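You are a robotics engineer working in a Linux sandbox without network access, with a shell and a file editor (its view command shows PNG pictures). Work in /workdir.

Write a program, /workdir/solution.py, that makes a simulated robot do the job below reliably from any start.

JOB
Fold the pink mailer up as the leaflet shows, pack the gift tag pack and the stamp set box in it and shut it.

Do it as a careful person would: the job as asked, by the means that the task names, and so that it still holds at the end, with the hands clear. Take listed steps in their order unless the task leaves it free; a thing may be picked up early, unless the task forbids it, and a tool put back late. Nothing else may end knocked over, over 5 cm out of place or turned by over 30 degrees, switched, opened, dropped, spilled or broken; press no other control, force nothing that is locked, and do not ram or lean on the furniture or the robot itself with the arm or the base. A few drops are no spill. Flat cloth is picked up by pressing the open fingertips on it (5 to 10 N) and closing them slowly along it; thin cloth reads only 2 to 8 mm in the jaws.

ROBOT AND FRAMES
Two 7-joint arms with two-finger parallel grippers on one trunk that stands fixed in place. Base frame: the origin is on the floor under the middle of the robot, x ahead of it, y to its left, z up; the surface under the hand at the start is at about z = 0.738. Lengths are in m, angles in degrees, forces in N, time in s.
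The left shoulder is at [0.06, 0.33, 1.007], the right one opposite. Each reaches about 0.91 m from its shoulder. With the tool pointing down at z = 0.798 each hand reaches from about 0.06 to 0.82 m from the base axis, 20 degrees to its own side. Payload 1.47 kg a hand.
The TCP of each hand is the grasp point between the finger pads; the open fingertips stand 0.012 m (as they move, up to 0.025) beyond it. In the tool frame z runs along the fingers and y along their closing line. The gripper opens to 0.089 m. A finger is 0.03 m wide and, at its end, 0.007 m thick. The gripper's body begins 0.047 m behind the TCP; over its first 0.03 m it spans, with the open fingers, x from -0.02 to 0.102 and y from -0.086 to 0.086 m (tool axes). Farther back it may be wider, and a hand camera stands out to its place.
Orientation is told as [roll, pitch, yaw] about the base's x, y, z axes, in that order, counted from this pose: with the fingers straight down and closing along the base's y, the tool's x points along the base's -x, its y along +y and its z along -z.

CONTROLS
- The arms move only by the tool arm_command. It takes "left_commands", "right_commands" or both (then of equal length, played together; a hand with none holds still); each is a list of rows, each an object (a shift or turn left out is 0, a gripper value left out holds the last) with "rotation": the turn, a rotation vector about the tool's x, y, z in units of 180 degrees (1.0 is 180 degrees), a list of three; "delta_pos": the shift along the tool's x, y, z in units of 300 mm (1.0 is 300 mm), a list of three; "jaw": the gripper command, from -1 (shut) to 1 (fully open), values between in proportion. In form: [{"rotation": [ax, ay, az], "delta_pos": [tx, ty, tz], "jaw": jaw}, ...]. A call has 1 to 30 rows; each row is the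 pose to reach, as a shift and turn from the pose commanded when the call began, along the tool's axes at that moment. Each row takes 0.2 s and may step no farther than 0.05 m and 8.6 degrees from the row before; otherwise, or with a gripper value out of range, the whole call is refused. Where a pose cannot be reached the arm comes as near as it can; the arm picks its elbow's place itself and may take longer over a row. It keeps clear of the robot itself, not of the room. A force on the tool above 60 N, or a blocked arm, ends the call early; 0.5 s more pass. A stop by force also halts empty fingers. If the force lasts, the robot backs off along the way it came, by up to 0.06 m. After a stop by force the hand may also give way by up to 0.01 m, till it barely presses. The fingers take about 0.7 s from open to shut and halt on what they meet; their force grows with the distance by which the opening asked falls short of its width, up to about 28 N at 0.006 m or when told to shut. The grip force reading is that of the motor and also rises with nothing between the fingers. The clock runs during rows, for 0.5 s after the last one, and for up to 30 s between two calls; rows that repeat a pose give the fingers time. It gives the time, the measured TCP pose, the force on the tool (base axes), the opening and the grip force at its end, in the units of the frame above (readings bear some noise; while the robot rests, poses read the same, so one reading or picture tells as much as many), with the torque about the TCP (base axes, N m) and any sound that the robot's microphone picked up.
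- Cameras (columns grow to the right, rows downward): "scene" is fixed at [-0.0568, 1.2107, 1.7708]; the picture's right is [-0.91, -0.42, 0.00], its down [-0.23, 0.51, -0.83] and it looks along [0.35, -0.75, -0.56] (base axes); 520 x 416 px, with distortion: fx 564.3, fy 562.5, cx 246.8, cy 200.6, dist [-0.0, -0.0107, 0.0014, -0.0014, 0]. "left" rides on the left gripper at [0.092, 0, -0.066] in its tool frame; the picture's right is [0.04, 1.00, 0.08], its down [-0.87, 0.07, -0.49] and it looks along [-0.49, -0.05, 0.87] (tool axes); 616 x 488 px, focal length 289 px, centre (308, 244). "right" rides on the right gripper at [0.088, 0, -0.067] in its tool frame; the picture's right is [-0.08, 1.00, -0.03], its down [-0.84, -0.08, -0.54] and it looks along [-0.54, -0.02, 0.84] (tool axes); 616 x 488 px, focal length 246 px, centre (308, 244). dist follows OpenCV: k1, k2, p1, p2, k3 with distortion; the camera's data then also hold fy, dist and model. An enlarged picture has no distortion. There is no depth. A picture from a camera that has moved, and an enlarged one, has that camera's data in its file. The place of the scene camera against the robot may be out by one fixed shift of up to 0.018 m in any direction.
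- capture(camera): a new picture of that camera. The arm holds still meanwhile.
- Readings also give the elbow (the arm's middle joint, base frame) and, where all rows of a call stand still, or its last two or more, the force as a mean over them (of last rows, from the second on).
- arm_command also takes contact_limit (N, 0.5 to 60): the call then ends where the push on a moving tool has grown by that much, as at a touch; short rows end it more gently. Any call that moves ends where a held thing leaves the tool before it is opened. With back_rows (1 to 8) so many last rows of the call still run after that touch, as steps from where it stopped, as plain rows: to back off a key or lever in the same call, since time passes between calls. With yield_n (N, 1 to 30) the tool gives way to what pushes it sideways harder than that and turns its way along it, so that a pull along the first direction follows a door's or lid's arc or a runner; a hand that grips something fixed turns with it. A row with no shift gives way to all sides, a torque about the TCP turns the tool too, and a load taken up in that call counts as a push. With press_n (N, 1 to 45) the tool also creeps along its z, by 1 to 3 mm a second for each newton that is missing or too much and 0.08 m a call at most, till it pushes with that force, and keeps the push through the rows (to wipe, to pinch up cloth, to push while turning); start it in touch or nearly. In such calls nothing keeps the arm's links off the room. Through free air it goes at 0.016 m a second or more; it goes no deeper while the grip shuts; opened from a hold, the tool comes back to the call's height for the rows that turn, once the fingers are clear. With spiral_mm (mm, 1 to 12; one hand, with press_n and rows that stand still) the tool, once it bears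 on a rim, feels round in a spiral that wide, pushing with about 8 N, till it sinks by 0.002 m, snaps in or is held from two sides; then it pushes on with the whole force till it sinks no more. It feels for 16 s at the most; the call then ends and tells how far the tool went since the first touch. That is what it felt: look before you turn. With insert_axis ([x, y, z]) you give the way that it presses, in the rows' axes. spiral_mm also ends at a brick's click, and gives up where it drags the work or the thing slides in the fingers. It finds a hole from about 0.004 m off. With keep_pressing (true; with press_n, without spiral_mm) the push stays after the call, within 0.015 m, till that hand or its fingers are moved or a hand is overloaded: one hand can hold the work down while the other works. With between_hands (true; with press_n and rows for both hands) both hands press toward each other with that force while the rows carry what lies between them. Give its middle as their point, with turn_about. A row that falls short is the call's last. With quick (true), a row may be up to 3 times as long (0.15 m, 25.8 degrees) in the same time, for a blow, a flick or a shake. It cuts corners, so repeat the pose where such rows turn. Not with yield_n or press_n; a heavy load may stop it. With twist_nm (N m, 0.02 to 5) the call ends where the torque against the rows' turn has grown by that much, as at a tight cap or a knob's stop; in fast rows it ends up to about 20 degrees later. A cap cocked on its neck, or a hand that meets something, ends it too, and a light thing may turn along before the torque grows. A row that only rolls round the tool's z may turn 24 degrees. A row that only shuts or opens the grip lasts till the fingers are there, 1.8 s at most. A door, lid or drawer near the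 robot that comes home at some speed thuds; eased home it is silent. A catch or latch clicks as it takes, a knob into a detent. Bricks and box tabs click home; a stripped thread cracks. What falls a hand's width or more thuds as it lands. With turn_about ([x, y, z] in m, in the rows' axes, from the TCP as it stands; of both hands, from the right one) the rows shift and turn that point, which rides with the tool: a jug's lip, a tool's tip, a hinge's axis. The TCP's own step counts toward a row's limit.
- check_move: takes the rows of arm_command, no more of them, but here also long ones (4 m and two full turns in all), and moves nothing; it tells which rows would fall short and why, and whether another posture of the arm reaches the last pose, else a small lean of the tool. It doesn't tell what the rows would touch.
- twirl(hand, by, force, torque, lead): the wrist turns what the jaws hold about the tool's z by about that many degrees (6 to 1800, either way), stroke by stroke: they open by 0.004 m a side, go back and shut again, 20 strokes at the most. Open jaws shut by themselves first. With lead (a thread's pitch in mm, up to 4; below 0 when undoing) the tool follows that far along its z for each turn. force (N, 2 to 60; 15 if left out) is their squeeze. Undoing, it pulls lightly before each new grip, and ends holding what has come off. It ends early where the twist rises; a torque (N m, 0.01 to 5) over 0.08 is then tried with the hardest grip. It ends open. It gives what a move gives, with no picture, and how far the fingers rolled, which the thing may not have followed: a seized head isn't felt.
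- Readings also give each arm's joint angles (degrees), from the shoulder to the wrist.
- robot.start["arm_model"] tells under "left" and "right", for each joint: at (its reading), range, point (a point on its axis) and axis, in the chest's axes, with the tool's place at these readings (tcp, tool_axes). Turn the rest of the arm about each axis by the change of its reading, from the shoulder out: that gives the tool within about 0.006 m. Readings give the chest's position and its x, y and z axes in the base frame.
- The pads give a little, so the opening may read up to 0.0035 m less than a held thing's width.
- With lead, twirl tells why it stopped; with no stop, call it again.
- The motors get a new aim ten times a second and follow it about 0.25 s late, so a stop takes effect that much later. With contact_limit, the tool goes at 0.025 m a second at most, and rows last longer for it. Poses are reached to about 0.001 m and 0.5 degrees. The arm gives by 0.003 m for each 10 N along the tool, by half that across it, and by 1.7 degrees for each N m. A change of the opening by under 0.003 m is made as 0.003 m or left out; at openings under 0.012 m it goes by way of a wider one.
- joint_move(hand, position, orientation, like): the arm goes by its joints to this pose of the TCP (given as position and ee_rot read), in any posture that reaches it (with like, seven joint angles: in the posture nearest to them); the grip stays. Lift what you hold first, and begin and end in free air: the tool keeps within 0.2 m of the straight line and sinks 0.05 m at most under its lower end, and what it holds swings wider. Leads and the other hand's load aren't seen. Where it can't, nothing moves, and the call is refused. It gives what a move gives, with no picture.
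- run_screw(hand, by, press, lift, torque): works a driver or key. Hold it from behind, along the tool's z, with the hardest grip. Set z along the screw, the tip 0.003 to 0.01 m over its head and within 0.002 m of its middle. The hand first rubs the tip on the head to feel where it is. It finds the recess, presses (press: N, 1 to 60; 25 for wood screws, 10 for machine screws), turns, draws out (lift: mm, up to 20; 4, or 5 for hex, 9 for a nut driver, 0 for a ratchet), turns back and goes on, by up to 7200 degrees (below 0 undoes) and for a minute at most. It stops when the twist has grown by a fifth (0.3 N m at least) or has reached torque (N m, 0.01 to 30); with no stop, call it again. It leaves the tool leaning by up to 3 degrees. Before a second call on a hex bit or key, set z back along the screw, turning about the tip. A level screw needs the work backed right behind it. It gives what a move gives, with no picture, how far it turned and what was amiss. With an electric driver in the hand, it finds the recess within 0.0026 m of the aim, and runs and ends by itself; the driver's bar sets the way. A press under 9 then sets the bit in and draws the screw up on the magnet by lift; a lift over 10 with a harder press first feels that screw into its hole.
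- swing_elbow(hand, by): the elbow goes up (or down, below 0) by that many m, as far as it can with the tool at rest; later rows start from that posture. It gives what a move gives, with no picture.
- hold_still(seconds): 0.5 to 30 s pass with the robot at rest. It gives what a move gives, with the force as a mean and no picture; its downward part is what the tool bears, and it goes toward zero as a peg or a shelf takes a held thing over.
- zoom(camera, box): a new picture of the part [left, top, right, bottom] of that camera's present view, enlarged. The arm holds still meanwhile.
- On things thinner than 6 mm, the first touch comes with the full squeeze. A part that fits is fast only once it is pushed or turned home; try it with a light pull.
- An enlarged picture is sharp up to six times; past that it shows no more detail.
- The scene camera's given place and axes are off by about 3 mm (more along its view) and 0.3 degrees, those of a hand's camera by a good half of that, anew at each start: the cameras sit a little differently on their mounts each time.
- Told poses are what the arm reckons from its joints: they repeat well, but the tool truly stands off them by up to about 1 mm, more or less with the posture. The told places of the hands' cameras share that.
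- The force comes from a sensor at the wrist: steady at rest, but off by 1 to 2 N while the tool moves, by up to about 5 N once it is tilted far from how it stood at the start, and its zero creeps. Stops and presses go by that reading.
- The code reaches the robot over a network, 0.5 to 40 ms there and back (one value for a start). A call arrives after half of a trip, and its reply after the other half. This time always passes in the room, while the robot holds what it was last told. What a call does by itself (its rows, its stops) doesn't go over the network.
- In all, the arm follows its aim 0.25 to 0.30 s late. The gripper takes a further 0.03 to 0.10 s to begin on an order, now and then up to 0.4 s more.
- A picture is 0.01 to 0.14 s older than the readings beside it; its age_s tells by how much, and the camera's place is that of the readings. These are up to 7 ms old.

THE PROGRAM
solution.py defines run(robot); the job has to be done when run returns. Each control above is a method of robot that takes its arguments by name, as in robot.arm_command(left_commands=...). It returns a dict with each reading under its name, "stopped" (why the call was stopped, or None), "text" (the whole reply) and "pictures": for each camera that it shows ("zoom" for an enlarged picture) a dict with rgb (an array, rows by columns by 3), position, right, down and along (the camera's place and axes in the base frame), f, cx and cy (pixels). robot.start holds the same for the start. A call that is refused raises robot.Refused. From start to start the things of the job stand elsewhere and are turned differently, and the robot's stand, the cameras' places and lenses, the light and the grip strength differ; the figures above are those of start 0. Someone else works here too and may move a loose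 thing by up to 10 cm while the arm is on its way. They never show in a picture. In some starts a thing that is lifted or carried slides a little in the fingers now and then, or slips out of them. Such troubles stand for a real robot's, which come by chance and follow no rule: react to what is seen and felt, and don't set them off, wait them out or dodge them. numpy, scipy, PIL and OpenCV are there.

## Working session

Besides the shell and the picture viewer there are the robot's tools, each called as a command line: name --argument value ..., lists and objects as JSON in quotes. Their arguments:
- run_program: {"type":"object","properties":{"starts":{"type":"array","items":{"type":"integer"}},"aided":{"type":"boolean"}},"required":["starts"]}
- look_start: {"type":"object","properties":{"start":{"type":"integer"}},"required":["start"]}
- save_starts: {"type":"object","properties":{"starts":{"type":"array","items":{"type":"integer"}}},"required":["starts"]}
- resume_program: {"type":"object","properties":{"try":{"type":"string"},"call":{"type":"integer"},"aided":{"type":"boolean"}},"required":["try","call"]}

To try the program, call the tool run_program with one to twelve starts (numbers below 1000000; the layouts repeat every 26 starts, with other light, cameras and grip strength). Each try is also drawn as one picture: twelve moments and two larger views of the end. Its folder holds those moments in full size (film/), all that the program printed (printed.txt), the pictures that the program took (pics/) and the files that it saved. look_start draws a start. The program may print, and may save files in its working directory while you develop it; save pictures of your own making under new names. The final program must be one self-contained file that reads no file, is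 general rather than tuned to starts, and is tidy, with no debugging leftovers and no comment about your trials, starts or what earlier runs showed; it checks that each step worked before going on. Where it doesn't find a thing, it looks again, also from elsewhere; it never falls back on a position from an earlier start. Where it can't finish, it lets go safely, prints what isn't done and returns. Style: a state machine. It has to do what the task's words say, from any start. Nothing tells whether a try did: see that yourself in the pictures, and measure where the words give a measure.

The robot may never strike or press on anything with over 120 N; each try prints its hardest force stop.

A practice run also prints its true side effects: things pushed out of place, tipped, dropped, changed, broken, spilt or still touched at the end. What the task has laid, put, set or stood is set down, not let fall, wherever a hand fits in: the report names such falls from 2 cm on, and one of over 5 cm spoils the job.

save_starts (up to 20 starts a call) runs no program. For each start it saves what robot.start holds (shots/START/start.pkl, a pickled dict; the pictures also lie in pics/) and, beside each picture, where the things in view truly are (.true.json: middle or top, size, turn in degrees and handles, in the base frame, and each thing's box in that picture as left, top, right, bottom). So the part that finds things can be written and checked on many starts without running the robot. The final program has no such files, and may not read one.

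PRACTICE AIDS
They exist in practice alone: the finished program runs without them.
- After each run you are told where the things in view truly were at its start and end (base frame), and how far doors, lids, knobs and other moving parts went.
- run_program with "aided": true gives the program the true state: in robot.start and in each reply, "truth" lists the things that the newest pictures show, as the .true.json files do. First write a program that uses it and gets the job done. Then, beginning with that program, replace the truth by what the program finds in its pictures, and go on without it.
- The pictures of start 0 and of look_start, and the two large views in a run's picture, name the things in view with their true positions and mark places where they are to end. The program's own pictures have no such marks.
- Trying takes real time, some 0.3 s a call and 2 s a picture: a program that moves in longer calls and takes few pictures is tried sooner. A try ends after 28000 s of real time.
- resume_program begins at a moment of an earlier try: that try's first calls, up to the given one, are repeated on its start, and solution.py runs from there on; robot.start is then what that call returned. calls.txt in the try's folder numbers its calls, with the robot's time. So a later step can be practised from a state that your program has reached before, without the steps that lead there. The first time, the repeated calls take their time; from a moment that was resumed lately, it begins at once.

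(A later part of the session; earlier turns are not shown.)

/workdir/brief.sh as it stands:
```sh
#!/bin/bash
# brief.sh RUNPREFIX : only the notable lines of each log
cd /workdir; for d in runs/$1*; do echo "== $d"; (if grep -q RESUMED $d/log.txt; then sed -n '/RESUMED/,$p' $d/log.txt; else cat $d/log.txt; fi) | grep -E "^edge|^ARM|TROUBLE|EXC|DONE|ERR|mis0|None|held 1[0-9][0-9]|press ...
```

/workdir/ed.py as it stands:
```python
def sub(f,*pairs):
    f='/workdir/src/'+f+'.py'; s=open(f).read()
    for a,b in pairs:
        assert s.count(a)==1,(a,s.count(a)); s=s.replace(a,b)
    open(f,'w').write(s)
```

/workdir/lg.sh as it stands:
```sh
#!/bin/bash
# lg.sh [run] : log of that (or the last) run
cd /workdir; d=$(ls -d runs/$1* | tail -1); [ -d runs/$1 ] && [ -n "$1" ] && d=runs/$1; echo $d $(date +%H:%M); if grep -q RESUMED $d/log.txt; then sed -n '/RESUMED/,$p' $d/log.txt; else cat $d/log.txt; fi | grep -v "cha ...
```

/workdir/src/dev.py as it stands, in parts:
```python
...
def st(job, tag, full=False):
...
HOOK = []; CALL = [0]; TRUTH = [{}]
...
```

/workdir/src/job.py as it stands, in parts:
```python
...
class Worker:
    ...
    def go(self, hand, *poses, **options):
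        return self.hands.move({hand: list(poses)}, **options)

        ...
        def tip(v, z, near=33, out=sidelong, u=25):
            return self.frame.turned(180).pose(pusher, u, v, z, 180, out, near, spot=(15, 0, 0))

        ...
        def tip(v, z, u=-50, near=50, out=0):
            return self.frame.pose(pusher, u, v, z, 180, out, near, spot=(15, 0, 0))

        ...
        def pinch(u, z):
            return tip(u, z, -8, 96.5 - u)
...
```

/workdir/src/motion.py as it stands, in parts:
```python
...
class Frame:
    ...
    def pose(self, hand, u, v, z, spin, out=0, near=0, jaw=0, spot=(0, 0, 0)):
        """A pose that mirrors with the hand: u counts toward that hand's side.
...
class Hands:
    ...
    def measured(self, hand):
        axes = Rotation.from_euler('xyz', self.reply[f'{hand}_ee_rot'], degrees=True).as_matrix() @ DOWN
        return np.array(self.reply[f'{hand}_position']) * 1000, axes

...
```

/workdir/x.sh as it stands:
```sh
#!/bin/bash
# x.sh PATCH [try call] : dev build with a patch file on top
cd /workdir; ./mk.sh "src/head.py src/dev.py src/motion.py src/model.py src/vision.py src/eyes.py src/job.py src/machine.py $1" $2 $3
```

run_program --starts '[31,35,26,27,28,29]' --aided true

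```text
start 31: the program ran to its end; ended at 365 s after 238 calls; force stops 0; side effects: swap box front is still touched; picture: runs/054_start31/film.png
truly, at the start (base frame, m): pink mailer middle [0.579, -0.221, 0.74], turned -34.0 degrees; gift tag pack middle [0.467, 0.153, 0.747], turned -99.0 degrees; pink mailer inside top [0.581, -0.218, 0.742], turned -34.0 degrees; stamp set box middle [0.427, -0.426, 0.747], turned 29.0 degrees; pink mailer left lid wing middle [0.59, -0.027, 0.74], turned to 0.0 degrees (shut 90.0, open 0.0); pink mailer left back ear middle [0.535, -0.092, 0.74], turned to 0.0 degrees (shut 90.0, open 0.0); pink mailer left inner wall middle [0.424, -0.118, 0.74], turned to 0.0 degrees (shut 90.0, open 0.0); pink mailer left wall top middle [0.452, -0.136, 0.74], turned to 0.0 degrees (shut 90.0, open 0.0); pink mailer left outer wall middle [0.48, -0.155, 0.74], turned to -0.0 degrees (shut 90.0, open 0.0); pink mailer front wall middle [0.532, -0.291, 0.74], turned to 0.0 degrees (shut 90.0, open 0.0); plastic cup middle [0.331, -0.561, 0.789], turned 85.0 degrees; pen pot middle [0.53, 0.333, 0.791], turned -54.0 degrees; pink mailer lid middle [0.672, -0.082, 0.74], turned to -0.0 degrees (shut 90.0, open 0.0); pink mailer left front ear middle [0.442, -0.23, 0.74], turned to -0.0 degrees (shut 90.0, open 0.0); pink mailer back wall middle [0.626, -0.151, 0.74], turned to -0.0 degrees (shut 90.0, open 0.0); pink mailer tuck flap middle [0.716, -0.016, 0.74], turned to -0.0 degrees (shut 90.0, open 0.0)
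truly, at the end (base frame, m): pink mailer middle [0.483, -0.222, 0.741], turned 85.0 degrees; gift tag pack middle [0.467, 0.153, 0.747], turned -99.0 degrees; pink mailer inside top [0.479, -0.222, 0.743], turned 85.0 degrees; stamp set box middle [0.425, -0.461, 0.747], turned 30.0 degrees; pink mailer front wall middle [0.538, -0.227, 0.771], turned to 88.9 degrees (shut 90.0, open 0.0); pink mailer left inner wall middle [0.477, -0.303, 0.772], turned to 89.0 degrees (shut 90.0, open 0.0); pink mailer left wall top middle [0.477, -0.307, 0.802], turned to 90.3 degrees (shut 90.0, open 0.0); pink mailer left outer wall middle [0.476, -0.311, 0.772], turned to 89.5 degrees (shut 90.0, open 0.0); pink mailer left back ear middle [0.446, -0.305, 0.77], turned to 89.5 degrees (shut 90.0, open 0.0); pink mailer back wall middle [0.429, -0.218, 0.772], turned to 90.1 degrees (shut 90.0, open 0.0); pink mailer right front ear middle [0.521, -0.14, 0.771], turned to 89.5 degrees (shut 90.0, open 0.0); pink mailer lid middle [0.431, -0.218, 0.855], turned to 1.1 degrees (shut 90.0, open 0.0); pink mailer left lid wing middle [0.424, -0.318, 0.855], turned to 1.3 degrees (shut 90.0, open 0.0); pink mailer right inner wall middle [0.49, -0.141, 0.773], turned to 93.1 degrees (shut 90.0, open 0.0); pink mailer right wall top middle [0.49, -0.138, 0.803], turned to 86.5 degrees (shut 90.0, open 0.0); pink mailer right outer wall middle [0.49, -0.134, 0.772], turned to 89.6 degrees (shut 90.0, open 0.0)
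truly, parts that move: pink mailer left lid wing turns from 90 (shut) to 0 (open) degrees: 0 at the start, 0 to 1.4 on the way, 1.3 at the end; pink mailer left back ear turns from 90 (shut) to 0 (open) degrees: 0 at the start, -32.8 to 146.6 on the way, 89.5 at the end; pink mailer left inner wall turns from 90 (shut) to 0 (open) degrees: 0 at the start, 0 to 99.7 on the way, 89 at the end; pink mailer left wall top turns from 90 (shut) to 0 (open) degrees: 0 at the start, -0.4 to 95.6 on the way, 90.3 at the end; pink mailer left outer wall turns from 90 (shut) to 0 (open) degrees: -0 at the start, -0 to 90.4 on the way, 89.5 at the end; pink mailer front wall turns from 90 (shut) to 0 (open) degrees: 0 at the start, 0 to 148.5 on the way, 88.9 at the end; pink mailer lid turns from 90 (shut) to 0 (open) degrees: -0 at the start, -0 to 11.1 on the way, 1.1 at the end; pink mailer left front ear turns from 90 (shut) to 0 (open) degrees: -0 at the start, -34.1 to 151.5 on the way, 89.5 at the end

start 35: the program ran to its end; ended at 407 s after 274 calls; force stops 0; side effects: none; picture: runs/054_start35/film.png
truly, at the start (base frame, m): pink mailer middle [0.491, 0.041, 0.749], turned -118.0 degrees; gift tag pack middle [0.519, 0.318, 0.756], turned -125.0 degrees; pink mailer inside top [0.495, 0.039, 0.75], turned -118.0 degrees; stamp set box middle [0.607, -0.276, 0.755], turned -50.0 degrees; pink mailer right inner wall middle [0.403, -0.123, 0.749], turned to 0.0 degrees (shut 90.0, open 0.0); pink mailer left front ear middle [0.47, 0.176, 0.749], turned to -0.0 degrees (shut 90.0, open 0.0); pink mailer right wall top middle [0.419, -0.094, 0.749], turned to 0.0 degrees (shut 90.0, open 0.0); pink mailer right back ear middle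 [0.513, -0.094, 0.749], turned to 0.0 degrees (shut 90.0, open 0.0); pink mailer front wall middle [0.417, 0.081, 0.749], turned to 0.0 degrees (shut 90.0, open 0.0); pink mailer right outer wall middle [0.435, -0.064, 0.749], turned to -0.0 degrees (shut 90.0, open 0.0); pink mailer right lid wing middle [0.592, -0.126, 0.749], turned to 0.0 degrees (shut 90.0, open 0.0); pink mailer left outer wall middle [0.548, 0.146, 0.749], turned to -0.0 degrees (shut 90.0, open 0.0); pink mailer left wall top middle [0.564, 0.176, 0.749], turned to 0.0 degrees (shut 90.0, open 0.0); pink mailer left inner wall middle [0.579, 0.205, 0.749], turned to 0.0 degrees (shut 90.0, open 0.0); pink mailer right front ear middle [0.367, -0.015, 0.749], turned to -0.0 degrees (shut 90.0, open 0.0); pink mailer back wall middle [0.566, 0.001, 0.749], turned to -0.0 degrees (shut 90.0, open 0.0)
truly, at the end (base frame, m): pink mailer middle [0.504, 0.014, 0.749], turned 96.0 degrees; pink mailer left wall top middle [0.513, -0.07, 0.81], turned to 85.7 degrees (shut 90.0, open 0.0); pink mailer right wall top middle [0.494, 0.099, 0.81], turned to 84.1 degrees (shut 90.0, open 0.0); pink mailer left lid wing middle [0.511, -0.06, 0.785], turned to 95.3 degrees (shut 90.0, open 0.0); pink mailer left outer wall middle [0.514, -0.074, 0.78], turned to 89.6 degrees (shut 90.0, open 0.0); pink mailer right lid wing middle [0.494, 0.09, 0.785], turned to 92.8 degrees (shut 90.0, open 0.0); pink mailer left inner wall middle [0.513, -0.067, 0.78], turned to 93.6 degrees (shut 90.0, open 0.0); pink mailer right outer wall middle [0.494, 0.102, 0.78], turned to 89.6 degrees (shut 90.0, open 0.0); pink mailer right inner wall middle [0.495, 0.095, 0.781], turned to 95.2 degrees (shut 90.0, open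 0.0); pink mailer lid middle [0.503, 0.014, 0.807], turned to 91.4 degrees (shut 90.0, open 0.0); pink mailer front wall middle [0.558, 0.02, 0.779], turned to 89.3 degrees (shut 90.0, open 0.0); pink mailer back wall middle [0.451, 0.008, 0.779], turned to 91.1 degrees (shut 90.0, open 0.0); water mister middle [0.762, -0.429, 0.86], turned 155.0 degrees
truly, parts that move: pink mailer right inner wall turns from 90 (shut) to 0 (open) degrees: 0 at the start, 0 to 100.4 on the way, 95.2 at the end; pink mailer left front ear turns from 90 (shut) to 0 (open) degrees: -0 at the start, -27.9 to 153.7 on the way, 89.5 at the end; pink mailer right wall top turns from 90 (shut) to 0 (open) degrees: 0 at the start, 0 to 98.4 on the way, 84.1 at the end; pink mailer right back ear turns from 90 (shut) to 0 (open) degrees: 0 at the start, -23.1 to 146.4 on the way, 89.5 at the end; pink mailer front wall turns from 90 (shut) to 0 (open) degrees: 0 at the start, 0 to 147 on the way, 89.3 at the end; pink mailer right outer wall turns from 90 (shut) to 0 (open) degrees: -0 at the start, -0 to 90.4 on the way, 89.6 at the end; pink mailer right lid wing turns from 90 (shut) to 0 (open) degrees: 0 at the start, 0 to 163 on the way, 92.8 at the end; pink mailer left outer wall turns from 90 (shut) to 0 (open) degrees: -0 at the start, -0 to 90.4 on the way, 89.6 at the end
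The mailer is folded, packed and shut.

start 26: the program ran to its end; ended at 497 s after 345 calls; force stops 0; side effects: none; picture: runs/054_start26/film.png
truly, at the start (base frame, m): pink mailer middle [0.609, -0.11, 0.74], turned 74.0 degrees; gift tag pack middle [0.43, -0.35, 0.747], turned -62.0 degrees; pink mailer inside top [0.606, -0.109, 0.741], turned 74.0 degrees; stamp set box middle [0.556, 0.264, 0.747], turned -21.0 degrees; pink mailer right inner wall middle [0.66, 0.069, 0.74], turned to 0.0 degrees (shut 90.0, open 0.0); pink mailer right wall top middle [0.651, 0.037, 0.74], turned to 0.0 degrees (shut 90.0, open 0.0); pink mailer right outer wall middle [0.642, 0.005, 0.74], turned to -0.0 degrees (shut 90.0, open 0.0); pink mailer right back ear middle [0.559, 0.017, 0.74], turned to 0.0 degrees (shut 90.0, open 0.0); pink mailer right lid wing middle [0.475, 0.032, 0.74], turned to 0.0 degrees (shut 90.0, open 0.0); pink mailer left lid wing middle [0.421, -0.16, 0.74], turned to 0.0 degrees (shut 90.0, open 0.0); pink mailer right front ear middle [0.719, -0.028, 0.74], turned to -0.0 degrees (shut 90.0, open 0.0); pink mailer left back ear middle [0.5, -0.192, 0.74], turned to 0.0 degrees (shut 90.0, open 0.0); pink mailer lid middle [0.448, -0.064, 0.74], turned to -0.0 degrees (shut 90.0, open 0.0); pink mailer back wall middle [0.528, -0.087, 0.74], turned to -0.0 degrees (shut 90.0, open 0.0); pink mailer left wall top middle [0.568, -0.257, 0.74], turned to 0.0 degrees (shut 90.0, open 0.0); pink mailer left outer wall middle [0.577, -0.224, 0.74], turned to -0.0 degrees (shut 90.0, open 0.0)
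truly, at the end (base frame, m): pink mailer right wall top middle [0.513, 0.0, 0.801], turned to 84.4 degrees (shut 90.0, open 0.0); pink mailer left wall top middle [0.49, -0.169, 0.802], turned to 81.3 degrees (shut 90.0, open 0.0); pink mailer right lid wing middle [0.51, -0.01, 0.776], turned to 93.4 degrees (shut 90.0, open 0.0); pink mailer left lid wing middle [0.49, -0.16, 0.776], turned to 93.1 degrees (shut 90.0, open 0.0); pink mailer right outer wall middle [0.513, 0.003, 0.771], turned to 89.6 degrees (shut 90.0, open 0.0); pink mailer left outer wall middle [0.489, -0.172, 0.771], turned to 89.6 degrees (shut 90.0, open 0.0); pink mailer left inner wall middle [0.49, -0.165, 0.772], turned to 98.0 degrees (shut 90.0, open 0.0); pink mailer right inner wall middle [0.512, -0.004, 0.772], turned to 94.9 degrees (shut 90.0, open 0.0); pink mailer lid middle [0.501, -0.085, 0.799], turned to 91.4 degrees (shut 90.0, open 0.0); pink mailer front wall middle [0.555, -0.092, 0.77], turned to 89.2 degrees (shut 90.0, open 0.0); pink mailer back wall middle [0.448, -0.078, 0.771], turned to 91.2 degrees (shut 90.0, open 0.0); mailer leaflet middle [0.899, -0.238, 0.871], turned -95.0 degrees
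truly, parts that move: pink mailer right inner wall turns from 90 (shut) to 0 (open) degrees: 0 at the start, 0 to 104.6 on the way, 94.9 at the end; pink mailer right wall top turns from 90 (shut) to 0 (open) degrees: 0 at the start, 0 to 98.8 on the way, 84.4 at the end; pink mailer right outer wall turns from 90 (shut) to 0 (open) degrees: -0 at the start, -0 to 90.4 on the way, 89.6 at the end; pink mailer right back ear turns from 90 (shut) to 0 (open) degrees: 0 at the start, -28.8 to 147.7 on the way, 89.5 at the end; pink mailer right lid wing turns from 90 (shut) to 0 (open) degrees: 0 at the start, 0 to 164.6 on the way, 93.4 at the end; pink mailer left lid wing turns from 90 (shut) to 0 (open) degrees: 0 at the start, 0 to 164.3 on the way, 93.1 at the end; pink mailer right front ear turns from 90 (shut) to 0 (open) degrees: -0 at the start, -27.9 to 151.5 on the way, 89.5 at the end; pink mailer left back ear turns from 90 (shut) to 0 (open) degrees: 0 at the start, -28.8 to 146.8 on the way, 89.5 at the end
While packing the items: stopped in row 7 (left hand): the held thing left the tool; the commanded pose is now the measured one
The mailer is folded, packed and shut.

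start 27: the program ran to its end; ended at 447 s after 309 calls; force stops 0; side effects: none; picture: runs/054_start27/film.png
truly, at the start (base frame, m): pink mailer middle [0.556, -0.149, 0.74], turned -10.0 degrees; gift tag pack middle [0.514, 0.158, 0.748], turned -67.0 degrees; pink mailer inside top [0.557, -0.145, 0.742], turned -10.0 degrees; stamp set box middle [0.399, -0.398, 0.748], turned 104.0 degrees; pink mailer left lid wing middle [0.487, 0.034, 0.74], turned to 0.0 degrees (shut 90.0, open 0.0); pink mailer left back ear middle [0.464, -0.048, 0.74], turned to 0.0 degrees (shut 90.0, open 0.0); pink mailer tuck flap middle [0.599, 0.094, 0.74], turned to -0.0 degrees (shut 90.0, open 0.0); pink mailer lid middle [0.585, 0.016, 0.74], turned to -0.0 degrees (shut 90.0, open 0.0); glue bottle middle [0.512, -0.55, 0.826], turned -128.0 degrees; pink mailer back wall middle [0.571, -0.065, 0.74], turned to -0.0 degrees (shut 90.0, open 0.0); water mister middle [0.359, -0.607, 0.851], turned -44.0 degrees; pink mailer left wall top middle [0.406, -0.122, 0.74], turned to 0.0 degrees (shut 90.0, open 0.0); pink mailer left outer wall middle [0.439, -0.128, 0.74], turned to -0.0 degrees (shut 90.0, open 0.0); pink mailer left inner wall middle [0.373, -0.117, 0.74], turned to 0.0 degrees (shut 90.0, open 0.0); pink mailer right lid wing middle [0.683, 0.0, 0.74], turned to 0.0 degrees (shut 90.0, open 0.0); pink mailer left front ear middle [0.435, -0.212, 0.74], turned to -0.0 degrees (shut 90.0, open 0.0)
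truly, at the end (base frame, m): pink mailer right wall top middle [0.522, -0.004, 0.802], turned to 84.2 degrees (shut 90.0, open 0.0); pink mailer left wall top middle [0.486, -0.171, 0.802], turned to 86.9 degrees (shut 90.0, open 0.0); pink mailer right lid wing middle [0.519, -0.014, 0.777], turned to 93.4 degrees (shut 90.0, open 0.0); pink mailer right outer wall middle [0.523, -0.001, 0.771], turned to 89.6 degrees (shut 90.0, open 0.0); pink mailer left lid wing middle [0.487, -0.161, 0.777], turned to 93.3 degrees (shut 90.0, open 0.0); pink mailer right inner wall middle [0.521, -0.008, 0.772], turned to 95.1 degrees (shut 90.0, open 0.0); pink mailer left outer wall middle [0.485, -0.174, 0.771], turned to 89.6 degrees (shut 90.0, open 0.0); pink mailer left inner wall middle [0.487, -0.167, 0.772], turned to 92.4 degrees (shut 90.0, open 0.0); pink mailer lid middle [0.504, -0.088, 0.799], turned to 91.3 degrees (shut 90.0, open 0.0); pink mailer front wall middle [0.557, -0.099, 0.771], turned to 89.2 degrees (shut 90.0, open 0.0); pink mailer back wall middle [0.452, -0.076, 0.771], turned to 91.2 degrees (shut 90.0, open 0.0); glue bottle middle [0.512, -0.55, 0.826], turned -128.0 degrees; water mister middle [0.359, -0.607, 0.851], turned -44.0 degrees; mailer leaflet middle [0.88, -0.243, 0.872], turned -112.0 degrees
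truly, parts that move: pink mailer left lid wing turns from 90 (shut) to 0 (open) degrees: 0 at the start, 0 to 163.5 on the way, 93.3 at the end; pink mailer left back ear turns from 90 (shut) to 0 (open) degrees: 0 at the start, -27.2 to 147.8 on the way, 89.5 at the end; pink mailer tuck flap turns from 90 (shut) to 0 (open) degrees: -0 at the start, -0 to 120.8 on the way, 88.3 at the end; pink mailer lid turns from 90 (shut) to 0 (open) degrees: -0 at the start, -1.8 to 91.3 on the way, 91.3 at the end; pink mailer back wall turns from 90 (shut) to 0 (open) degrees: -0 at the start, -0 to 147.8 on the way, 91.2 at the end; pink mailer left wall top turns from 90 (shut) to 0 (open) degrees: 0 at the start, -0.4 to 95.5 on the way, 86.9 at the end; pink mailer left outer wall turns from 90 (shut) to 0 (open) degrees: -0 at the start, -0 to 90.4 on the way, 89.6 at the end; pink mailer left inner wall turns from 90 (shut) to 0 (open) degrees: 0 at the start, 0 to 104.3 on the way, 92.4 at the end
The mailer is folded, packed and shut.

start 28: the program ran to its end; ended at 465 s after 321 calls; force stops 0; side effects: none; picture: runs/054_start28/film.png
truly, at the start (base frame, m): pink mailer middle [0.619, -0.13, 0.746], turned 112.0 degrees; gift tag pack middle [0.545, 0.209, 0.752], turned 163.0 degrees; pink mailer inside top [0.616, -0.131, 0.747], turned 112.0 degrees; stamp set box middle [0.476, -0.396, 0.753], turned -103.0 degrees; pink mailer left lid wing middle [0.502, -0.285, 0.746], turned to 0.0 degrees (shut 90.0, open 0.0); pink mailer tuck flap middle [0.391, -0.223, 0.746], turned to -0.0 degrees (shut 90.0, open 0.0); pink mailer lid middle [0.464, -0.193, 0.746], turned to -0.0 degrees (shut 90.0, open 0.0); pink mailer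 left back ear middle [0.584, -0.262, 0.746], turned to 0.0 degrees (shut 90.0, open 0.0); pink mailer back wall middle [0.541, -0.162, 0.746], turned to -0.0 degrees (shut 90.0, open 0.0); pink mailer right lid wing middle [0.426, -0.101, 0.746], turned to 0.0 degrees (shut 90.0, open 0.0); pink mailer right inner wall middle [0.549, 0.043, 0.746], turned to 0.0 degrees (shut 90.0, open 0.0); pink mailer left outer wall middle [0.664, -0.24, 0.746], turned to -0.0 degrees (shut 90.0, open 0.0); pink mailer right wall top middle [0.561, 0.012, 0.746], turned to 0.0 degrees (shut 90.0, open 0.0); pink mailer left wall top middle [0.677, -0.271, 0.746], turned to 0.0 degrees (shut 90.0, open 0.0); pink mailer right back ear middle [0.501, -0.061, 0.746], turned to 0.0 degrees (shut 90.0, open 0.0); pink mailer right outer wall middle [0.574, -0.019, 0.746], turned to -0.0 degrees (shut 90.0, open 0.0)
truly, at the end (base frame, m): pink mailer right wall top middle [0.51, -0.041, 0.807], turned to 81.4 degrees (shut 90.0, open 0.0); pink mailer left wall top middle [0.477, -0.209, 0.807], turned to 84.8 degrees (shut 90.0, open 0.0); pink mailer right lid wing middle [0.507, -0.05, 0.782], turned to 93.3 degrees (shut 90.0, open 0.0); pink mailer right outer wall middle [0.51, -0.038, 0.777], turned to 89.6 degrees (shut 90.0, open 0.0); pink mailer left lid wing middle [0.478, -0.199, 0.782], turned to 93.7 degrees (shut 90.0, open 0.0); pink mailer right inner wall middle [0.509, -0.045, 0.778], turned to 97.9 degrees (shut 90.0, open 0.0); pink mailer left outer wall middle [0.476, -0.212, 0.777], turned to 89.6 degrees (shut 90.0, open 0.0); pink mailer left inner wall middle [0.478, -0.205, 0.777], turned to 94.5 degrees (shut 90.0, open 0.0); pink mailer lid middle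 [0.493, -0.125, 0.804], turned to 91.3 degrees (shut 90.0, open 0.0); pink mailer front wall middle [0.547, -0.135, 0.776], turned to 89.2 degrees (shut 90.0, open 0.0); pink mailer back wall middle [0.441, -0.115, 0.776], turned to 91.2 degrees (shut 90.0, open 0.0); glue bottle middle [0.673, 0.374, 0.832], turned -141.0 degrees
truly, parts that move: pink mailer left lid wing turns from 90 (shut) to 0 (open) degrees: 0 at the start, 0 to 164 on the way, 93.7 at the end; pink mailer tuck flap turns from 90 (shut) to 0 (open) degrees: -0 at the start, -0 to 121.2 on the way, 88.3 at the end; pink mailer lid turns from 90 (shut) to 0 (open) degrees: -0 at the start, -2.6 to 91.3 on the way, 91.3 at the end; pink mailer left back ear turns from 90 (shut) to 0 (open) degrees: 0 at the start, -29.7 to 148.7 on the way, 89.5 at the end; pink mailer back wall turns from 90 (shut) to 0 (open) degrees: -0 at the start, -0 to 148.8 on the way, 91.2 at the end; pink mailer right lid wing turns from 90 (shut) to 0 (open) degrees: 0 at the start, 0 to 163.1 on the way, 93.3 at the end; pink mailer right inner wall turns from 90 (shut) to 0 (open) degrees: 0 at the start, 0 to 107.9 on the way, 97.9 at the end; pink mailer left outer wall turns from 90 (shut) to 0 (open) degrees: -0 at the start, -0 to 90.4 on the way, 89.6 at the end
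The mailer is folded, packed and shut.

start 29: the program ran to its end; ended at 420 s after 279 calls; force stops 0; side effects: none; picture: runs/054_start29/film.png
truly, at the start (base frame, m): pink mailer middle [0.525, 0.125, 0.746], turned -121.0 degrees; gift tag pack middle [0.447, 0.398, 0.753], turned -24.0 degrees; pink mailer inside top [0.529, 0.123, 0.747], turned -121.0 degrees; stamp set box middle [0.597, -0.212, 0.753], turned -97.0 degrees; pink mailer right back ear middle [0.54, -0.011, 0.746], turned to 0.0 degrees (shut 90.0, open 0.0); pink mailer right inner wall middle [0.429, -0.034, 0.746], turned to 0.0 degrees (shut 90.0, open 0.0); pink mailer right wall top middle [0.446, -0.005, 0.746], turned to 0.0 degrees (shut 90.0, open 0.0); pink mailer right outer wall middle [0.464, 0.024, 0.746], turned to -0.0 degrees (shut 90.0, open 0.0); pink mailer right lid wing middle [0.617, -0.046, 0.746], turned to 0.0 degrees (shut 90.0, open 0.0); pink mailer left front ear middle [0.51, 0.261, 0.746], turned to -0.0 degrees (shut 90.0, open 0.0); pink mailer right front ear middle [0.398, 0.075, 0.746], turned to -0.0 degrees (shut 90.0, open 0.0); pink mailer back wall middle [0.598, 0.082, 0.746], turned to -0.0 degrees (shut 90.0, open 0.0); glue bottle middle [0.441, 0.562, 0.832], turned -147.0 degrees; pink mailer lid middle [0.669, 0.039, 0.746], turned to -0.0 degrees (shut 90.0, open 0.0); pink mailer front wall middle [0.453, 0.169, 0.746], turned to 0.0 degrees (shut 90.0, open 0.0); pink mailer left outer wall middle [0.587, 0.227, 0.746], turned to -0.0 degrees (shut 90.0, open 0.0)
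truly, at the end (base frame, m): pink mailer left wall top middle [0.513, 0.0, 0.807], turned to 83.1 degrees (shut 90.0, open 0.0); pink mailer right wall top middle [0.472, 0.165, 0.807], turned to 88.7 degrees (shut 90.0, open 0.0); pink mailer left lid wing middle [0.51, 0.009, 0.782], turned to 93.3 degrees (shut 90.0, open 0.0); pink mailer right lid wing middle [0.474, 0.155, 0.782], turned to 94.8 degrees (shut 90.0, open 0.0); pink mailer left outer wall middle [0.514, -0.003, 0.777], turned to 89.6 degrees (shut 90.0, open 0.0); pink mailer right outer wall middle [0.471, 0.169, 0.777], turned to 89.5 degrees (shut 90.0, open 0.0); pink mailer left inner wall middle [0.512, 0.004, 0.778], turned to 96.2 degrees (shut 90.0, open 0.0); pink mailer right inner wall middle [0.473, 0.162, 0.777], turned to 90.6 degrees (shut 90.0, open 0.0); pink mailer lid middle [0.492, 0.083, 0.805], turned to 91.3 degrees (shut 90.0, open 0.0); pink mailer front wall middle [0.545, 0.096, 0.776], turned to 89.2 degrees (shut 90.0, open 0.0); pink mailer back wall middle [0.441, 0.07, 0.777], turned to 91.2 degrees (shut 90.0, open 0.0); glue bottle middle [0.441, 0.562, 0.832], turned -147.0 degrees; mailer leaflet middle [0.884, 0.086, 0.877], turned -73.0 degrees
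truly, parts that move: pink mailer right back ear turns from 90 (shut) to 0 (open) degrees: 0 at the start, -30.5 to 148.8 on the way, 89.5 at the end; pink mailer right inner wall turns from 90 (shut) to 0 (open) degrees: 0 at the start, 0 to 109.4 on the way, 90.6 at the end; pink mailer right wall top turns from 90 (shut) to 0 (open) degrees: 0 at the start, -0.4 to 98.6 on the way, 88.7 at the end; pink mailer right outer wall turns from 90 (shut) to 0 (open) degrees: -0 at the start, -0 to 90.4 on the way, 89.5 at the end; pink mailer right lid wing turns from 90 (shut) to 0 (open) degrees: 0 at the start, 0 to 166.5 on the way, 94.8 at the end; pink mailer left front ear turns from 90 (shut) to 0 (open) degrees: -0 at the start, -28.4 to 153.8 on the way, 89.5 at the end; pink mailer right front ear turns from 90 (shut) to 0 (open) degrees: -0 at the start, -28.4 to 153.4 on the way, 89.5 at the end; pink mailer back wall turns from 90 (shut) to 0 (open) degrees: -0 at the start, -0 to 149.1 on the way, 91.2 at the end
The mailer is folded, packed and shut.
```

```bash
cd /workdir && ./brief.sh 054
```

```text
== runs/054_start26
edge [332.  -56.9 738.5] -9.5|#18 down -1 R:w53.1|#83 held 152 L:F(-3 -6 11) R:F(3 4 23) fw=147 lfe=-28 rfe=-28|#117 held 152 L:F(-3 -3 14) R:F(5 -2 23) bw=149 lbe=-29 rbe=-29|#153 see ERR(-1 3 0) 0|#163 see ERR(-1 2 0) 0 rbe=85/81 rfe=94/85|#181 pressed 65 L:F(1 1 3) R:F(3 -5 18)|#197 see ERR(0 3 -1) 1|#211 pressed 65 L:F(-2 -4 17) R:F(1 2 -1) liw=95 lwt=84|slid -3.0|#233 down -2|#247 TROUBLE pack>move: stopped in row 7 (left hand): the held thing left the tool; the commanded pose is now the measured one M(496 -85 740) -10 lbe=90 lfe=90 liw=95 llw=1 low=90 lwt=84 rbe=90 rfe=90 riw=98 rlw=1 row=90 rwt=81 st|#257 stamp None|slid 0.5|#276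 down 2 L:w44.1|#334 entered L:F(2 -3 1) R:F(0 3 2) lid=69|#339 pressed 60 L:F(2 0 1) R:F(1 -3 10) lid=91 tf=88|DONE|ARM l u407 z421 j3 92 j4 156 j5 130 j7 147|ARM r u360 z415 j3 41 j4 162 j5 109 j7 154|real time 662|
== runs/054_start27
edge [319.  -45.  737.1] -13.0|#16 down -4 L:F(0 1 4) L:w49.0|#66 held 151 L:F(-1 -5 11) R:F(3 4 22) fw=147 lfe=-28 rfe=-28|#99 held 152 L:F(-2 -3 12) R:F(5 -2 23) bw=148 lbe=-27 rbe=-27|#164 pressed 65 L:F(-1 1 -1) R:F(3 -4 17) riw=93 rwt=87|#177 see ERR(0 3 1) 1|#180 see ERR(0 1 -2) 0|#196 pressed 65 L:F(-3 -5 15) R:F(1 2 -1) liw=95 lwt=84|slid 0.0|#219 down 3 L:w49.0|slid 0.9|#238 down 4 R:w42.2|#249 see ERR(0 3 1) 0|#252 see ERR(1 3 -1) 1|#267 see ERR(2 3 0) 1 rlw=96/94|#292 see ERR(3 1 1) 2|#298 entered L:F(0 -5 2) R:F(-1 3 2) lid=68 tf=114|#303 pressed 61 R:F(1 -1 8) lid=91 tf=88|DONE|ARM l u386 z427 j3 93 j4 158 j5 123 j7 144|ARM r u403 z373 j3 43 j4 166 j5 112 j7 155|real time 601|
== runs/054_start28
edge [332.1 -96.  751.2] -11.0|#16 down -1 R:w48.8|#79 held 152 L:F(-1 -5 8) R:F(3 2 23) fw=149 lfe=-37 rfe=-37|#101 see ERR(-1 -3 0) 0|#111 held 152 L:F(-3 -4 12) R:F(6 -3 21) bw=149 lbe=-30 rbe=-30|#175 pressed 65 R:F(1 -5 16) riw=94 rwt=85|#204 pressed 65 L:F(-4 -6 15) R:F(2 1 2)|slid -1.0|#227 down 4 L:w49.6|slid 0.1|#249 down 5 R:w48.5|#296 see ERR(-2 -1 0) 0 llw=107/94|#310 entered L:F(0 -2 0) R:F(0 3 5) lid=66 tf=112|#315 pressed 60 R:F(2 -3 8) lid=91 tf=88|DONE|ARM l u399 z343 j3 46 j4 150 j5 128 j7 145|ARM r u350 z456 j3 43 j4 163 j5 106 j7 155|real time 626|
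== runs/054_start29
edge [300.4  32.1 749.2] 14.5|#9 see ERR(0 -1 -3) 0|#12 see ERR(1 -1 -3) 0|#41 held 151 L:F(-3 3 24) R:F(4 -6 10) fw=147 lfe=-28 rfe=-28|#73 held 153 L:F(-5 -3 24) R:F(3 -2 13) bw=149 lbe=-30 rbe=-30|#89 see ERR(1 3 0) -1|#99 see ERR(1 4 0) -1 rbe=82/79 rfe=91/86|#137 pressed 65 L:F(-1 -5 18) R:F(1 2 2) liw=91 lwt=89|#153 see ERR(1 4 -1) -1|#169 pressed 65 L:F(-1 0 3) R:F(2 -6 16)|slid -3.9|#191 down 0|slid -5.9|#209 down 5|#255 see ERR(1 2 -1) 1|#268 entered L:F(1 3 2) R:F(0 -2 1) lid=68 tf=112|#273 pressed 60 L:F(-1 -1 9) lid=91 tf=88|DONE|ARM l u465 z440 j3 54 j4 172 j5 118 j7 155|ARM r u437 z424 j3 99 j4 161 j5 119 j7 144|real time 575|
== runs/054_start31
edge [ 302.1 -156.7  738.6] -5.0|#9 see ERR(0 0 -3) 0|#17 down -1 R:w46.8|#23 see ERR(0 0 -3) 0|#26 see ERR(0 0 -3) 0|#58 held 152 L:F(-3 -6 10) R:F(3 3 23) fw=148 lfe=-34 rfe=-34|#94 held 152 L:F(-4 -3 14) R:F(5 -3 25) bw=150 lbe=-33 rbe=-33|#163 pressed 65 L:F(0 2 -1) R:F(0 -5 17) rbe=86 rfe=86 riw=52 row=52 rwt=65|#169 see ERR(-3 -1 -1) 1|#180 pressed 64 L:F(-1 3 -1) R:F(1 -6 17) riw=89 rwt=91|#217 pressed 66 L:F(-5 -4 16) R:F(2 2 -2) lbe=87 lfe=87 liw=45 low=51 lwt=73|#234 pressed 66 L:F(-4 -3 14) R:F(2 2 -3) liw=94 lwt=86|EXC RuntimeError('guard SIDE_WALLS') ['run:1442', 'run:1399', 'guard:100']|ARM l u486 z384 j3 55 j4 140 j5 107 j7 159|ARM r u239 z374 j3 49 j4 158 j5 70 j7 93|real time 526|
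== runs/054_start35
edge [361.6  0.3 751.3] 7.0|#13 see ERR(4 0 -2) 0|#42 held 152 L:F(-5 -3 12) R:F(2 5 22) fw=147 lfe=-28 rfe=-28|#75 held 152 L:F(-4 -2 15) R:F(3 0 23) bw=147 lbe=-23 rbe=-23|#136 pressed 65 L:F(-2 -3 16) R:F(1 2 0) liw=95 lwt=84|#150 see ERR(-2 3 -1) -1|#164 pressed 64 L:F(-1 2 -1) R:F(2 -4 16) riw=94 rwt=86|#170 see ERR(-2 2 0) 0|#174 see ERR(-1 2 1) 0|slid -3.2|#186 down -1|slid 1.4|#204 down 1|#216 see ERR(-1 3 0) -1|#235 see ERR(-1 2 1) 0|#238 see ERR(0 3 1) 0|#250 see ERR(-2 3 0) 0|#257 see ERR(-3 1 1) -1|#263 entered L:F(-1 3 7) R:F(0 -2 1) lid=65 tf=116|#268 pressed 60 L:F(-1 -1 8) lid=92 tf=88|DONE|ARM l u411 z440 j3 123 j4 160 j5 114 j7 150|ARM r u340 z447 j3 24 j4 157 j5 123 j7 147|real time 546|
```

```bash
cd /workdir; ./lg.sh 054_start31 | sed -n '/^#14[0-9] /,$p' | sed -e 's/M([-0-9 ]*) -\?[0-9]*//' | head -64
```

```text
#142 209s lid pushed  bw=89
#143 211s lifted  t9 low=8
#145 213s lowered L:F(0 0 2)e(0 1 1)  t1 fw=89 low=1 riw=7 row=22 rwt=8
#146 216s level L:F(-1 1 1)e(-1 1 0) R:F(2 1 2)e(0 1 2)  bw=85 rbe=90 rfe=90 riw=11 row=90 rwt=75
#147 218s down L:F(-3 2 -1)e(-1 1 0) R:F(1 -5 20)e(-3 1 8) R:w42.5  riw=64 rwt=96
#148 220s g L:F(4 3 -4)e(3 -1 0) R:F(-5 -2 11)e(-6 1 5) R:w38.4 
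#149 223s i L:F(4 4 -4)e(3 0 0) R:F(-2 -11 32)e(-6 1 14) R:w41.5 
#150 225s j L:F(0 4 -3)e(1 1 0) R:F(2 -4 20)e(-2 2 9) R:w40.9  riw=66
#151 226s g L:F(3 3 -3)e(3 0 0) R:F(-5 -2 11)e(-6 1 5) R:w38.1 
#152 229s i L:F(4 4 -4)e(3 0 0) R:F(-2 -11 32)e(-6 1 14) R:w41.2  rwt=94
#153 231s j L:F(1 4 -4)e(1 1 0) R:F(3 -5 21)e(-1 2 9) R:w40.3  riw=68
#154 233s g L:F(3 3 -3)e(3 0 0) R:F(-6 -2 11)e(-6 1 5) R:w38.1 
#155 236s i L:F(4 4 -4)e(4 0 0) R:F(-2 -11 31)e(-6 1 14) R:w41.2 
#156 237s j L:F(0 3 -3)e(1 1 0) R:F(2 -4 21)e(-1 2 9) R:w40.3  riw=69 rwt=92
#157 239s g L:F(3 3 -3)e(3 0 -1) R:F(-6 -2 11)e(-6 1 5) R:w38.1 
#158 242s i L:F(4 4 -4)e(3 0 0) R:F(-3 -9 31)e(-6 1 14) R:w41.2 
#159 243s j L:F(1 4 -3)e(1 1 0) R:F(4 -5 20)e(-2 2 9) R:w40.3  riw=71
#163 248s pressed 65 L:F(0 2 -1)e(-1 1 1) R:F(0 -5 17)  rbe=86 rfe=86 riw=52 row=52 rwt=65
  #167 see row=51/51
#168 254s held  rbe=82 riw=41
  #169 see ERR(-3 -1 -1) 1
#171 258s lid pushed  bw=88 rbe=85 rwt=55
#172 261s level L:F(-1 0 1)e(0 -1 0)  rbe=88 rfe=88 riw=42 row=80 rwt=60
#173 264s down L:F(-3 1 1)e(-1 0 0) R:F(2 0 4)e(0 1 3)  rbe=90 rfe=90 riw=63 row=90 rwt=93
#175 266s g  riw=100 rwt=80
#176 269s i L:F(-4 2 -3)e(-2 1 0) R:F(6 -6 21)e(0 3 10) R:w13.6  rwt=81
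#177 271s j L:F(-3 1 2)e(0 0 1) R:F(2 0 -3)e(1 0 -1)  t1 riw=98
#180 275s pressed 64 L:F(-1 3 -1) R:F(1 -6 17)  riw=89 rwt=91
#185 282s left 
#192 288s gripped 2.8 
#193 289s held R:F(0 0 2)e(0 -1 1)  t1
#196 295s lid pushed R:F(1 0 3)  t1 bw=91
#197 297s lifted  t9
#199 300s lowered L:F(-1 0 -1)e(0 0 -1)  t1 liw=8 low=22 lwt=9
#200 302s level L:F(-2 0 2)e(0 1 0) R:F(3 -2 5)e(1 0 0)  lbe=90 lfe=90 liw=11 low=90 lwt=80
#201 305s down L:F(-5 -7 20)e(3 1 13) L:w41.2 R:F(4 2 -3)e(2 0 0)  bw=90 liw=60 lwt=99
#202 306s g L:F(4 -2 10)e(7 1 9) L:w36.9 R:F(-2 1 -2)e(-2 0 0) 
#203 309s i L:F(-2 -8 28)e(7 2 20) L:w37.2 R:F(-2 2 -2)e(-2 0 0) 
#204 310s j L:F(-5 -5 21)e(3 3 14) L:w38.1 R:F(-1 3 -1)e(1 1 0) 
#205 312s g L:F(3 -1 11)e(7 1 9) L:w36.9 R:F(-1 2 -3)e(-2 0 0) 
#206 314s i L:F(-2 -7 28)e(7 1 20) L:w37.2 R:F(-2 3 -4)e(-2 0 0) 
#207 316s j L:F(-6 -5 21)e(3 3 14) L:w37.5 R:F(2 3 -2)e(1 1 0) 
#208 318s g L:F(4 -1 10)e(7 1 9) L:w37.2 R:F(-2 1 -2)e(-2 0 0) 
#209 320s i L:F(-2 -6 26)e(7 1 19) L:w37.2 R:F(-2 2 -3)e(-2 0 0)  liw=61
#210 321s j L:F(-5 -5 18)e(3 3 14) L:w37.5 R:F(0 4 -3)e(1 1 0)  lwt=98
#211 323s g L:F(3 -1 12)e(7 1 9) L:w37.2 R:F(-2 2 -3)e(-2 0 0) 
#212 326s i L:F(-3 -7 26)e(7 2 20) L:w37.2 R:F(-3 2 0)e(-2 0 0) 
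#213 327s j L:F(-6 -5 21)e(3 3 15) L:w37.2 R:F(0 4 -2)e(1 1 0) 
#217 332s pressed 66 L:F(-5 -4 16) R:F(2 2 -2)  lbe=87 lfe=87 liw=45 low=51 lwt=73
  #221 see low=51/51
#222 338s held  t1 liw=35
#225 342s lid pushed  t1 lwt=58
#226 345s level  t1 lbe=89 lfe=89 liw=38 low=80 lwt=67
#227 348s down L:F(-1 0 3)e(0 0 1) R:F(2 0 -1)e(1 0 0)  lfe=90 liw=57 low=90 lwt=99
#229 351s g L:F(-1 -1 -1)e(0 0 -1) R:F(1 1 -1)e(1 0 1)  liw=108 lwt=70
#230 354s i L:F(-6 -6 15)e(2 2 7) L:w13.6 R:F(5 3 -3)e(4 1 0)  liw=105 lwt=75
#231 355s j  liw=99 lwt=80 heard: click, click
#234 360s pressed 66 L:F(-4 -3 14) R:F(2 2 -3)e(2 0 0)  liw=94 lwt=86
EXC RuntimeError('guard SIDE_WALLS') ['run:1442', 'run:1399', 'guard:100']
ARM l u486 z384 j3 55 j4 140 j5 107 j7 159
ARM r u239 z374 j3 49 j4 158 j5 70 j7 93
real time 526
```

```bash
cd /workdir && python3 - <<'E'
from ed import sub
sub('job',("""            self.go(pusher, pinch(69, 19), *[pinch(80, 21)] * 2, stride=2.5); st(self, 'g')
            self.go(pusher, tip(82, 21, -8, 12), *[tip(86, 21, -8, 4)] * 5, tip(86, 16, -8, 4), *[tip(86, 12, -8, 4)] * 2); st(self, 'i')
""","""            # The tabs jam on the floor unless the fingertip rises from where it sticks to the wall.
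            z = 21 + max(self.hands.measured(pusher)[0][2] - self.hands.pose[pusher].tcp[2], 0)
            self.go(pusher, pinch(63, z - 5), pinch(69, z - 2), *[pinch(80, z)] * 2, stride=2.5); st(self, 'g')
            self.go(pusher, tip(82, z, -8, 12), *[tip(86, z - depth, -8, 4) for depth in (0, 0, 0, 0, 0, 5, 9, 9)]); st(self, 'i')
"""))
sub('dev',("SIDE_WALLS=4","SIDE_WALLS=6"))
E
cat > src/xv.py <<'E'
def _hook(tag):
    if tag.startswith('pressed') and len(JOB[0].latched) == 1: raise RuntimeError('end')
HOOK.append(_hook)
E
./x.sh src/xv.py 054_start31 147
```

```text
(no output)
```

resume_program --try "054_start31" --call 147 --aided true

```text
start 31: the program ran to its end; ended at 345 s after 70 calls; force stops 0; side effects: swap box front is still touched; swap box right roll is still touched; picture: runs/055_start31/film.png
truly, at the start (base frame, m): pink mailer middle [0.579, -0.221, 0.74], turned -34.0 degrees; gift tag pack middle [0.467, 0.153, 0.747], turned -99.0 degrees; pink mailer inside top [0.581, -0.218, 0.742], turned -34.0 degrees; stamp set box middle [0.427, -0.426, 0.747], turned 29.0 degrees; pink mailer left lid wing middle [0.59, -0.027, 0.74], turned to 0.0 degrees (shut 90.0, open 0.0); pink mailer left back ear middle [0.535, -0.092, 0.74], turned to 0.0 degrees (shut 90.0, open 0.0); pink mailer left inner wall middle [0.424, -0.118, 0.74], turned to 0.0 degrees (shut 90.0, open 0.0); pink mailer left wall top middle [0.452, -0.136, 0.74], turned to 0.0 degrees (shut 90.0, open 0.0); pink mailer left outer wall middle [0.48, -0.155, 0.74], turned to -0.0 degrees (shut 90.0, open 0.0); pink mailer front wall middle [0.532, -0.291, 0.74], turned to 0.0 degrees (shut 90.0, open 0.0); plastic cup middle [0.331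, -0.561, 0.789], turned 85.0 degrees; pen pot middle [0.53, 0.333, 0.791], turned -54.0 degrees; pink mailer lid middle [0.672, -0.082, 0.74], turned to -0.0 degrees (shut 90.0, open 0.0); pink mailer left front ear middle [0.442, -0.23, 0.74], turned to -0.0 degrees (shut 90.0, open 0.0); pink mailer back wall middle [0.626, -0.151, 0.74], turned to -0.0 degrees (shut 90.0, open 0.0); pink mailer tuck flap middle [0.716, -0.016, 0.74], turned to -0.0 degrees (shut 90.0, open 0.0)
truly, at the end (base frame, m): pink mailer middle [0.486, -0.222, 0.74], turned 85.0 degrees; gift tag pack middle [0.467, 0.153, 0.747], turned -99.0 degrees; pink mailer inside top [0.482, -0.221, 0.742], turned 85.0 degrees; stamp set box middle [0.425, -0.461, 0.747], turned 30.0 degrees; pink mailer right wall top middle [0.493, -0.138, 0.801], turned to 87.8 degrees (shut 90.0, open 0.0); pink mailer front wall middle [0.54, -0.226, 0.771], turned to 89.2 degrees (shut 90.0, open 0.0); pink mailer right inner wall middle [0.493, -0.141, 0.771], turned to 91.5 degrees (shut 90.0, open 0.0); pink mailer right outer wall middle [0.493, -0.134, 0.771], turned to 90.4 degrees (shut 90.0, open 0.0); pink mailer right front ear middle [0.523, -0.14, 0.77], turned to 90.1 degrees (shut 90.0, open 0.0); pink mailer right lid wing middle [0.441, -0.118, 0.854], turned to 1.2 degrees (shut 90.0, open 0.0); pink mailer right back ear middle [0.463, -0.135, 0.77], turned to 90.1 degrees (shut 90.0, open 0.0); pink mailer left inner wall middle [0.479, -0.303, 0.772], turned to 93.3 degrees (shut 90.0, open 0.0); pink mailer left wall top middle [0.479, -0.307, 0.802], turned to 86.0 degrees (shut 90.0, open 0.0); pink mailer left outer wall middle [0.479, -0.31, 0.771], turned to 89.5 degrees (shut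 90.0, open 0.0); pink mailer left back ear middle [0.449, -0.304, 0.77], turned to 89.5 degrees (shut 90.0, open 0.0); pink mailer lid middle [0.432, -0.217, 0.854], turned to 1.1 degrees (shut 90.0, open 0.0)
truly, parts that move: pink mailer left lid wing turns from 90 (shut) to 0 (open) degrees: 0 at the start, 0 to 1.5 on the way, 1.4 at the end; pink mailer left back ear turns from 90 (shut) to 0 (open) degrees: 0 at the start, -32.8 to 146.6 on the way, 89.5 at the end; pink mailer left inner wall turns from 90 (shut) to 0 (open) degrees: 0 at the start, 0 to 108 on the way, 93.3 at the end; pink mailer left wall top turns from 90 (shut) to 0 (open) degrees: 0 at the start, -0.4 to 95.6 on the way, 86 at the end; pink mailer left outer wall turns from 90 (shut) to 0 (open) degrees: -0 at the start, -0 to 90.4 on the way, 89.5 at the end; pink mailer front wall turns from 90 (shut) to 0 (open) degrees: 0 at the start, 0 to 148.5 on the way, 89.2 at the end; pink mailer lid turns from 90 (shut) to 0 (open) degrees: -0 at the start, -0 to 11.1 on the way, 1.1 at the end; pink mailer left front ear turns from 90 (shut) to 0 (open) degrees: -0 at the start, -34.1 to 151.5 on the way, 89.5 at the end
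```

```bash
cd /workdir && ./lg.sh | sed -e 's/M([-0-9 ]*) -\?[0-9]*//'
```

```text
runs/055_start31 11:30
=== RESUMED
#147 218s down L:F(-3 2 -1)e(-1 1 0) R:F(1 -5 20)e(-3 1 8) R:w42.5  riw=64 rwt=96
#148 227s g L:F(5 0 -2)e(5 -1 0) R:F(-6 -1 3)e(-5 0 1) R:w37.2  t1
#149 230s i L:F(6 2 -3)e(3 0 0) R:F(-4 -4 16)e(-6 1 7) R:w38.1  riw=66
#150 231s j L:F(1 2 -3)e(1 1 0) R:F(2 -5 23)e(-2 2 10) R:w38.4  rwt=94
#151 234s g L:F(5 -1 -1)e(5 -1 1) R:F(-6 1 0)e(-4 -1 0) R:w36.3  t1
#152 236s i L:F(7 1 -2)e(4 -1 0) R:F(-7 -1 8)e(-6 0 6) R:w37.5  riw=68
#153 238s j L:F(1 2 -2)e(0 2 0) R:F(1 -4 22)e(-2 2 11) R:w38.1 
#154 240s g L:F(6 0 -1)e(5 -1 1) R:F(-7 1 -1)e(-4 -1 0) R:w36.9  t1 rwt=92
#155 243s i L:F(5 1 -3)e(3 0 0) R:F(-6 -2 10)e(-5 1 6) R:w37.2 
#156 244s j L:F(2 2 -3)e(1 1 0) R:F(2 -4 24)e(-1 2 11) R:w37.5  riw=70
#157 248s g L:F(6 -1 0)e(5 -1 1) R:F(-6 1 -1)e(-4 -1 0) R:w35.7  t1 rwt=91
#158 250s i L:F(7 2 -1)e(3 0 -1) R:F(-6 -2 13)e(-5 1 6) R:w36.0  riw=72
#159 252s j L:F(4 2 -1)e(0 2 0) R:F(2 -5 25)e(-2 2 11) R:w37.5 
#163 257s pressed 65 L:F(-1 2 -1)e(-1 2 1) R:F(0 -5 17)  rbe=86 rfe=86 riw=52 row=52 rwt=65
  #167 see row=51/51
#168 263s held  rbe=82 riw=42
#171 267s lid pushed  t1 bw=88 rlw=2 rwt=56
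#172 270s level L:F(-1 0 1)e(-1 1 0)  rbe=88 rfe=88 riw=43 row=80 rwt=60
#173 273s down L:F(-2 0 1)e(-1 0 0) R:F(1 -1 2)e(0 0 1)  bw=87 rbe=90 riw=63 row=90 rwt=93
#175 276s g  riw=108 rwt=70
#176 279s i L:F(-2 1 -2)e(-2 1 0) R:F(4 -1 18)e(0 3 8) R:w13.6  rfe=90 rwt=72
#177 280s j R:F(1 0 -1)e(0 0 -1)  t1 fw=87 riw=101 rwt=78
#178 282s g R:F(1 0 -1)  t1
#179 285s i L:F(-3 1 -1)e(-2 1 0) R:F(4 -1 16)e(0 3 10) R:w13.6  rwt=80 heard: click, click
#180 286s j L:F(-2 0 0)e(-1 0 1) R:F(2 1 -2)  riw=98
#183 291s pressed 65 L:F(0 2 -2)e(-1 1 0) R:F(1 -5 17)  riw=93 rwt=87
#188 298s left 
#195 304s gripped 2.8  fw=89
#196 305s held  t1
#199 310s lid pushed  t1 bw=91
#200 312s lifted  t9
#202 314s lowered L:F(-1 0 -1)e(0 0 -1) R:F(1 0 2)e(0 0 1)  t1 liw=8 low=22 lwt=9
#203 317s level L:F(-2 -1 2)e(0 1 1) R:F(1 1 0)  lbe=90 lfe=90 liw=11 low=90 lwt=78
#204 319s down L:F(-3 -4 18)e(3 1 12) L:w40.9 R:F(4 2 -3)e(2 0 0)  bw=90 liw=60 lwt=99
#205 322s g L:F(6 2 1)e(5 -1 1) L:w36.0 R:F(-5 -2 2)e(-5 -1 1)  t1
#206 324s i L:F(3 -2 10)e(6 1 7) L:w36.9 R:F(-4 0 0)e(-4 -1 0) 
#207 326s j L:F(-5 -5 22)e(3 2 13) L:w38.1 R:F(0 3 -3)e(-1 0 0) 
#208 329s g L:F(3 0 7)e(3 1 5) L:w21.1 R:F(-3 0 -1)e(-2 0 0) 
#209 332s i L:F(-2 -4 22)e(4 2 15) L:w20.1 R:F(-2 1 -1)  liw=69 lwt=92
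#210 333s j L:F(-1 0 7)e(1 0 4)  liw=62 lwt=98
#212 336s g  liw=99 lwt=80
#213 339s i L:F(-5 -4 10)e(2 2 10) L:w13.3 R:F(5 3 -5)e(2 1 0) 
#214 340s j 
#217 345s pressed 66 L:F(-3 -4 15) R:F(1 2 -2)  liw=92 lwt=88
EXC RuntimeError('end') ['run:1447', 'run:1401', 'on_side_walls:1342', 'roll_side_wall:1085', 'st:76', '_hook:1413']
ARM l u486 z391 j3 55 j4 140 j5 107 j7 159
ARM r u239 z374 j3 49 j4 158 j5 70 j7 93
real time 215
```

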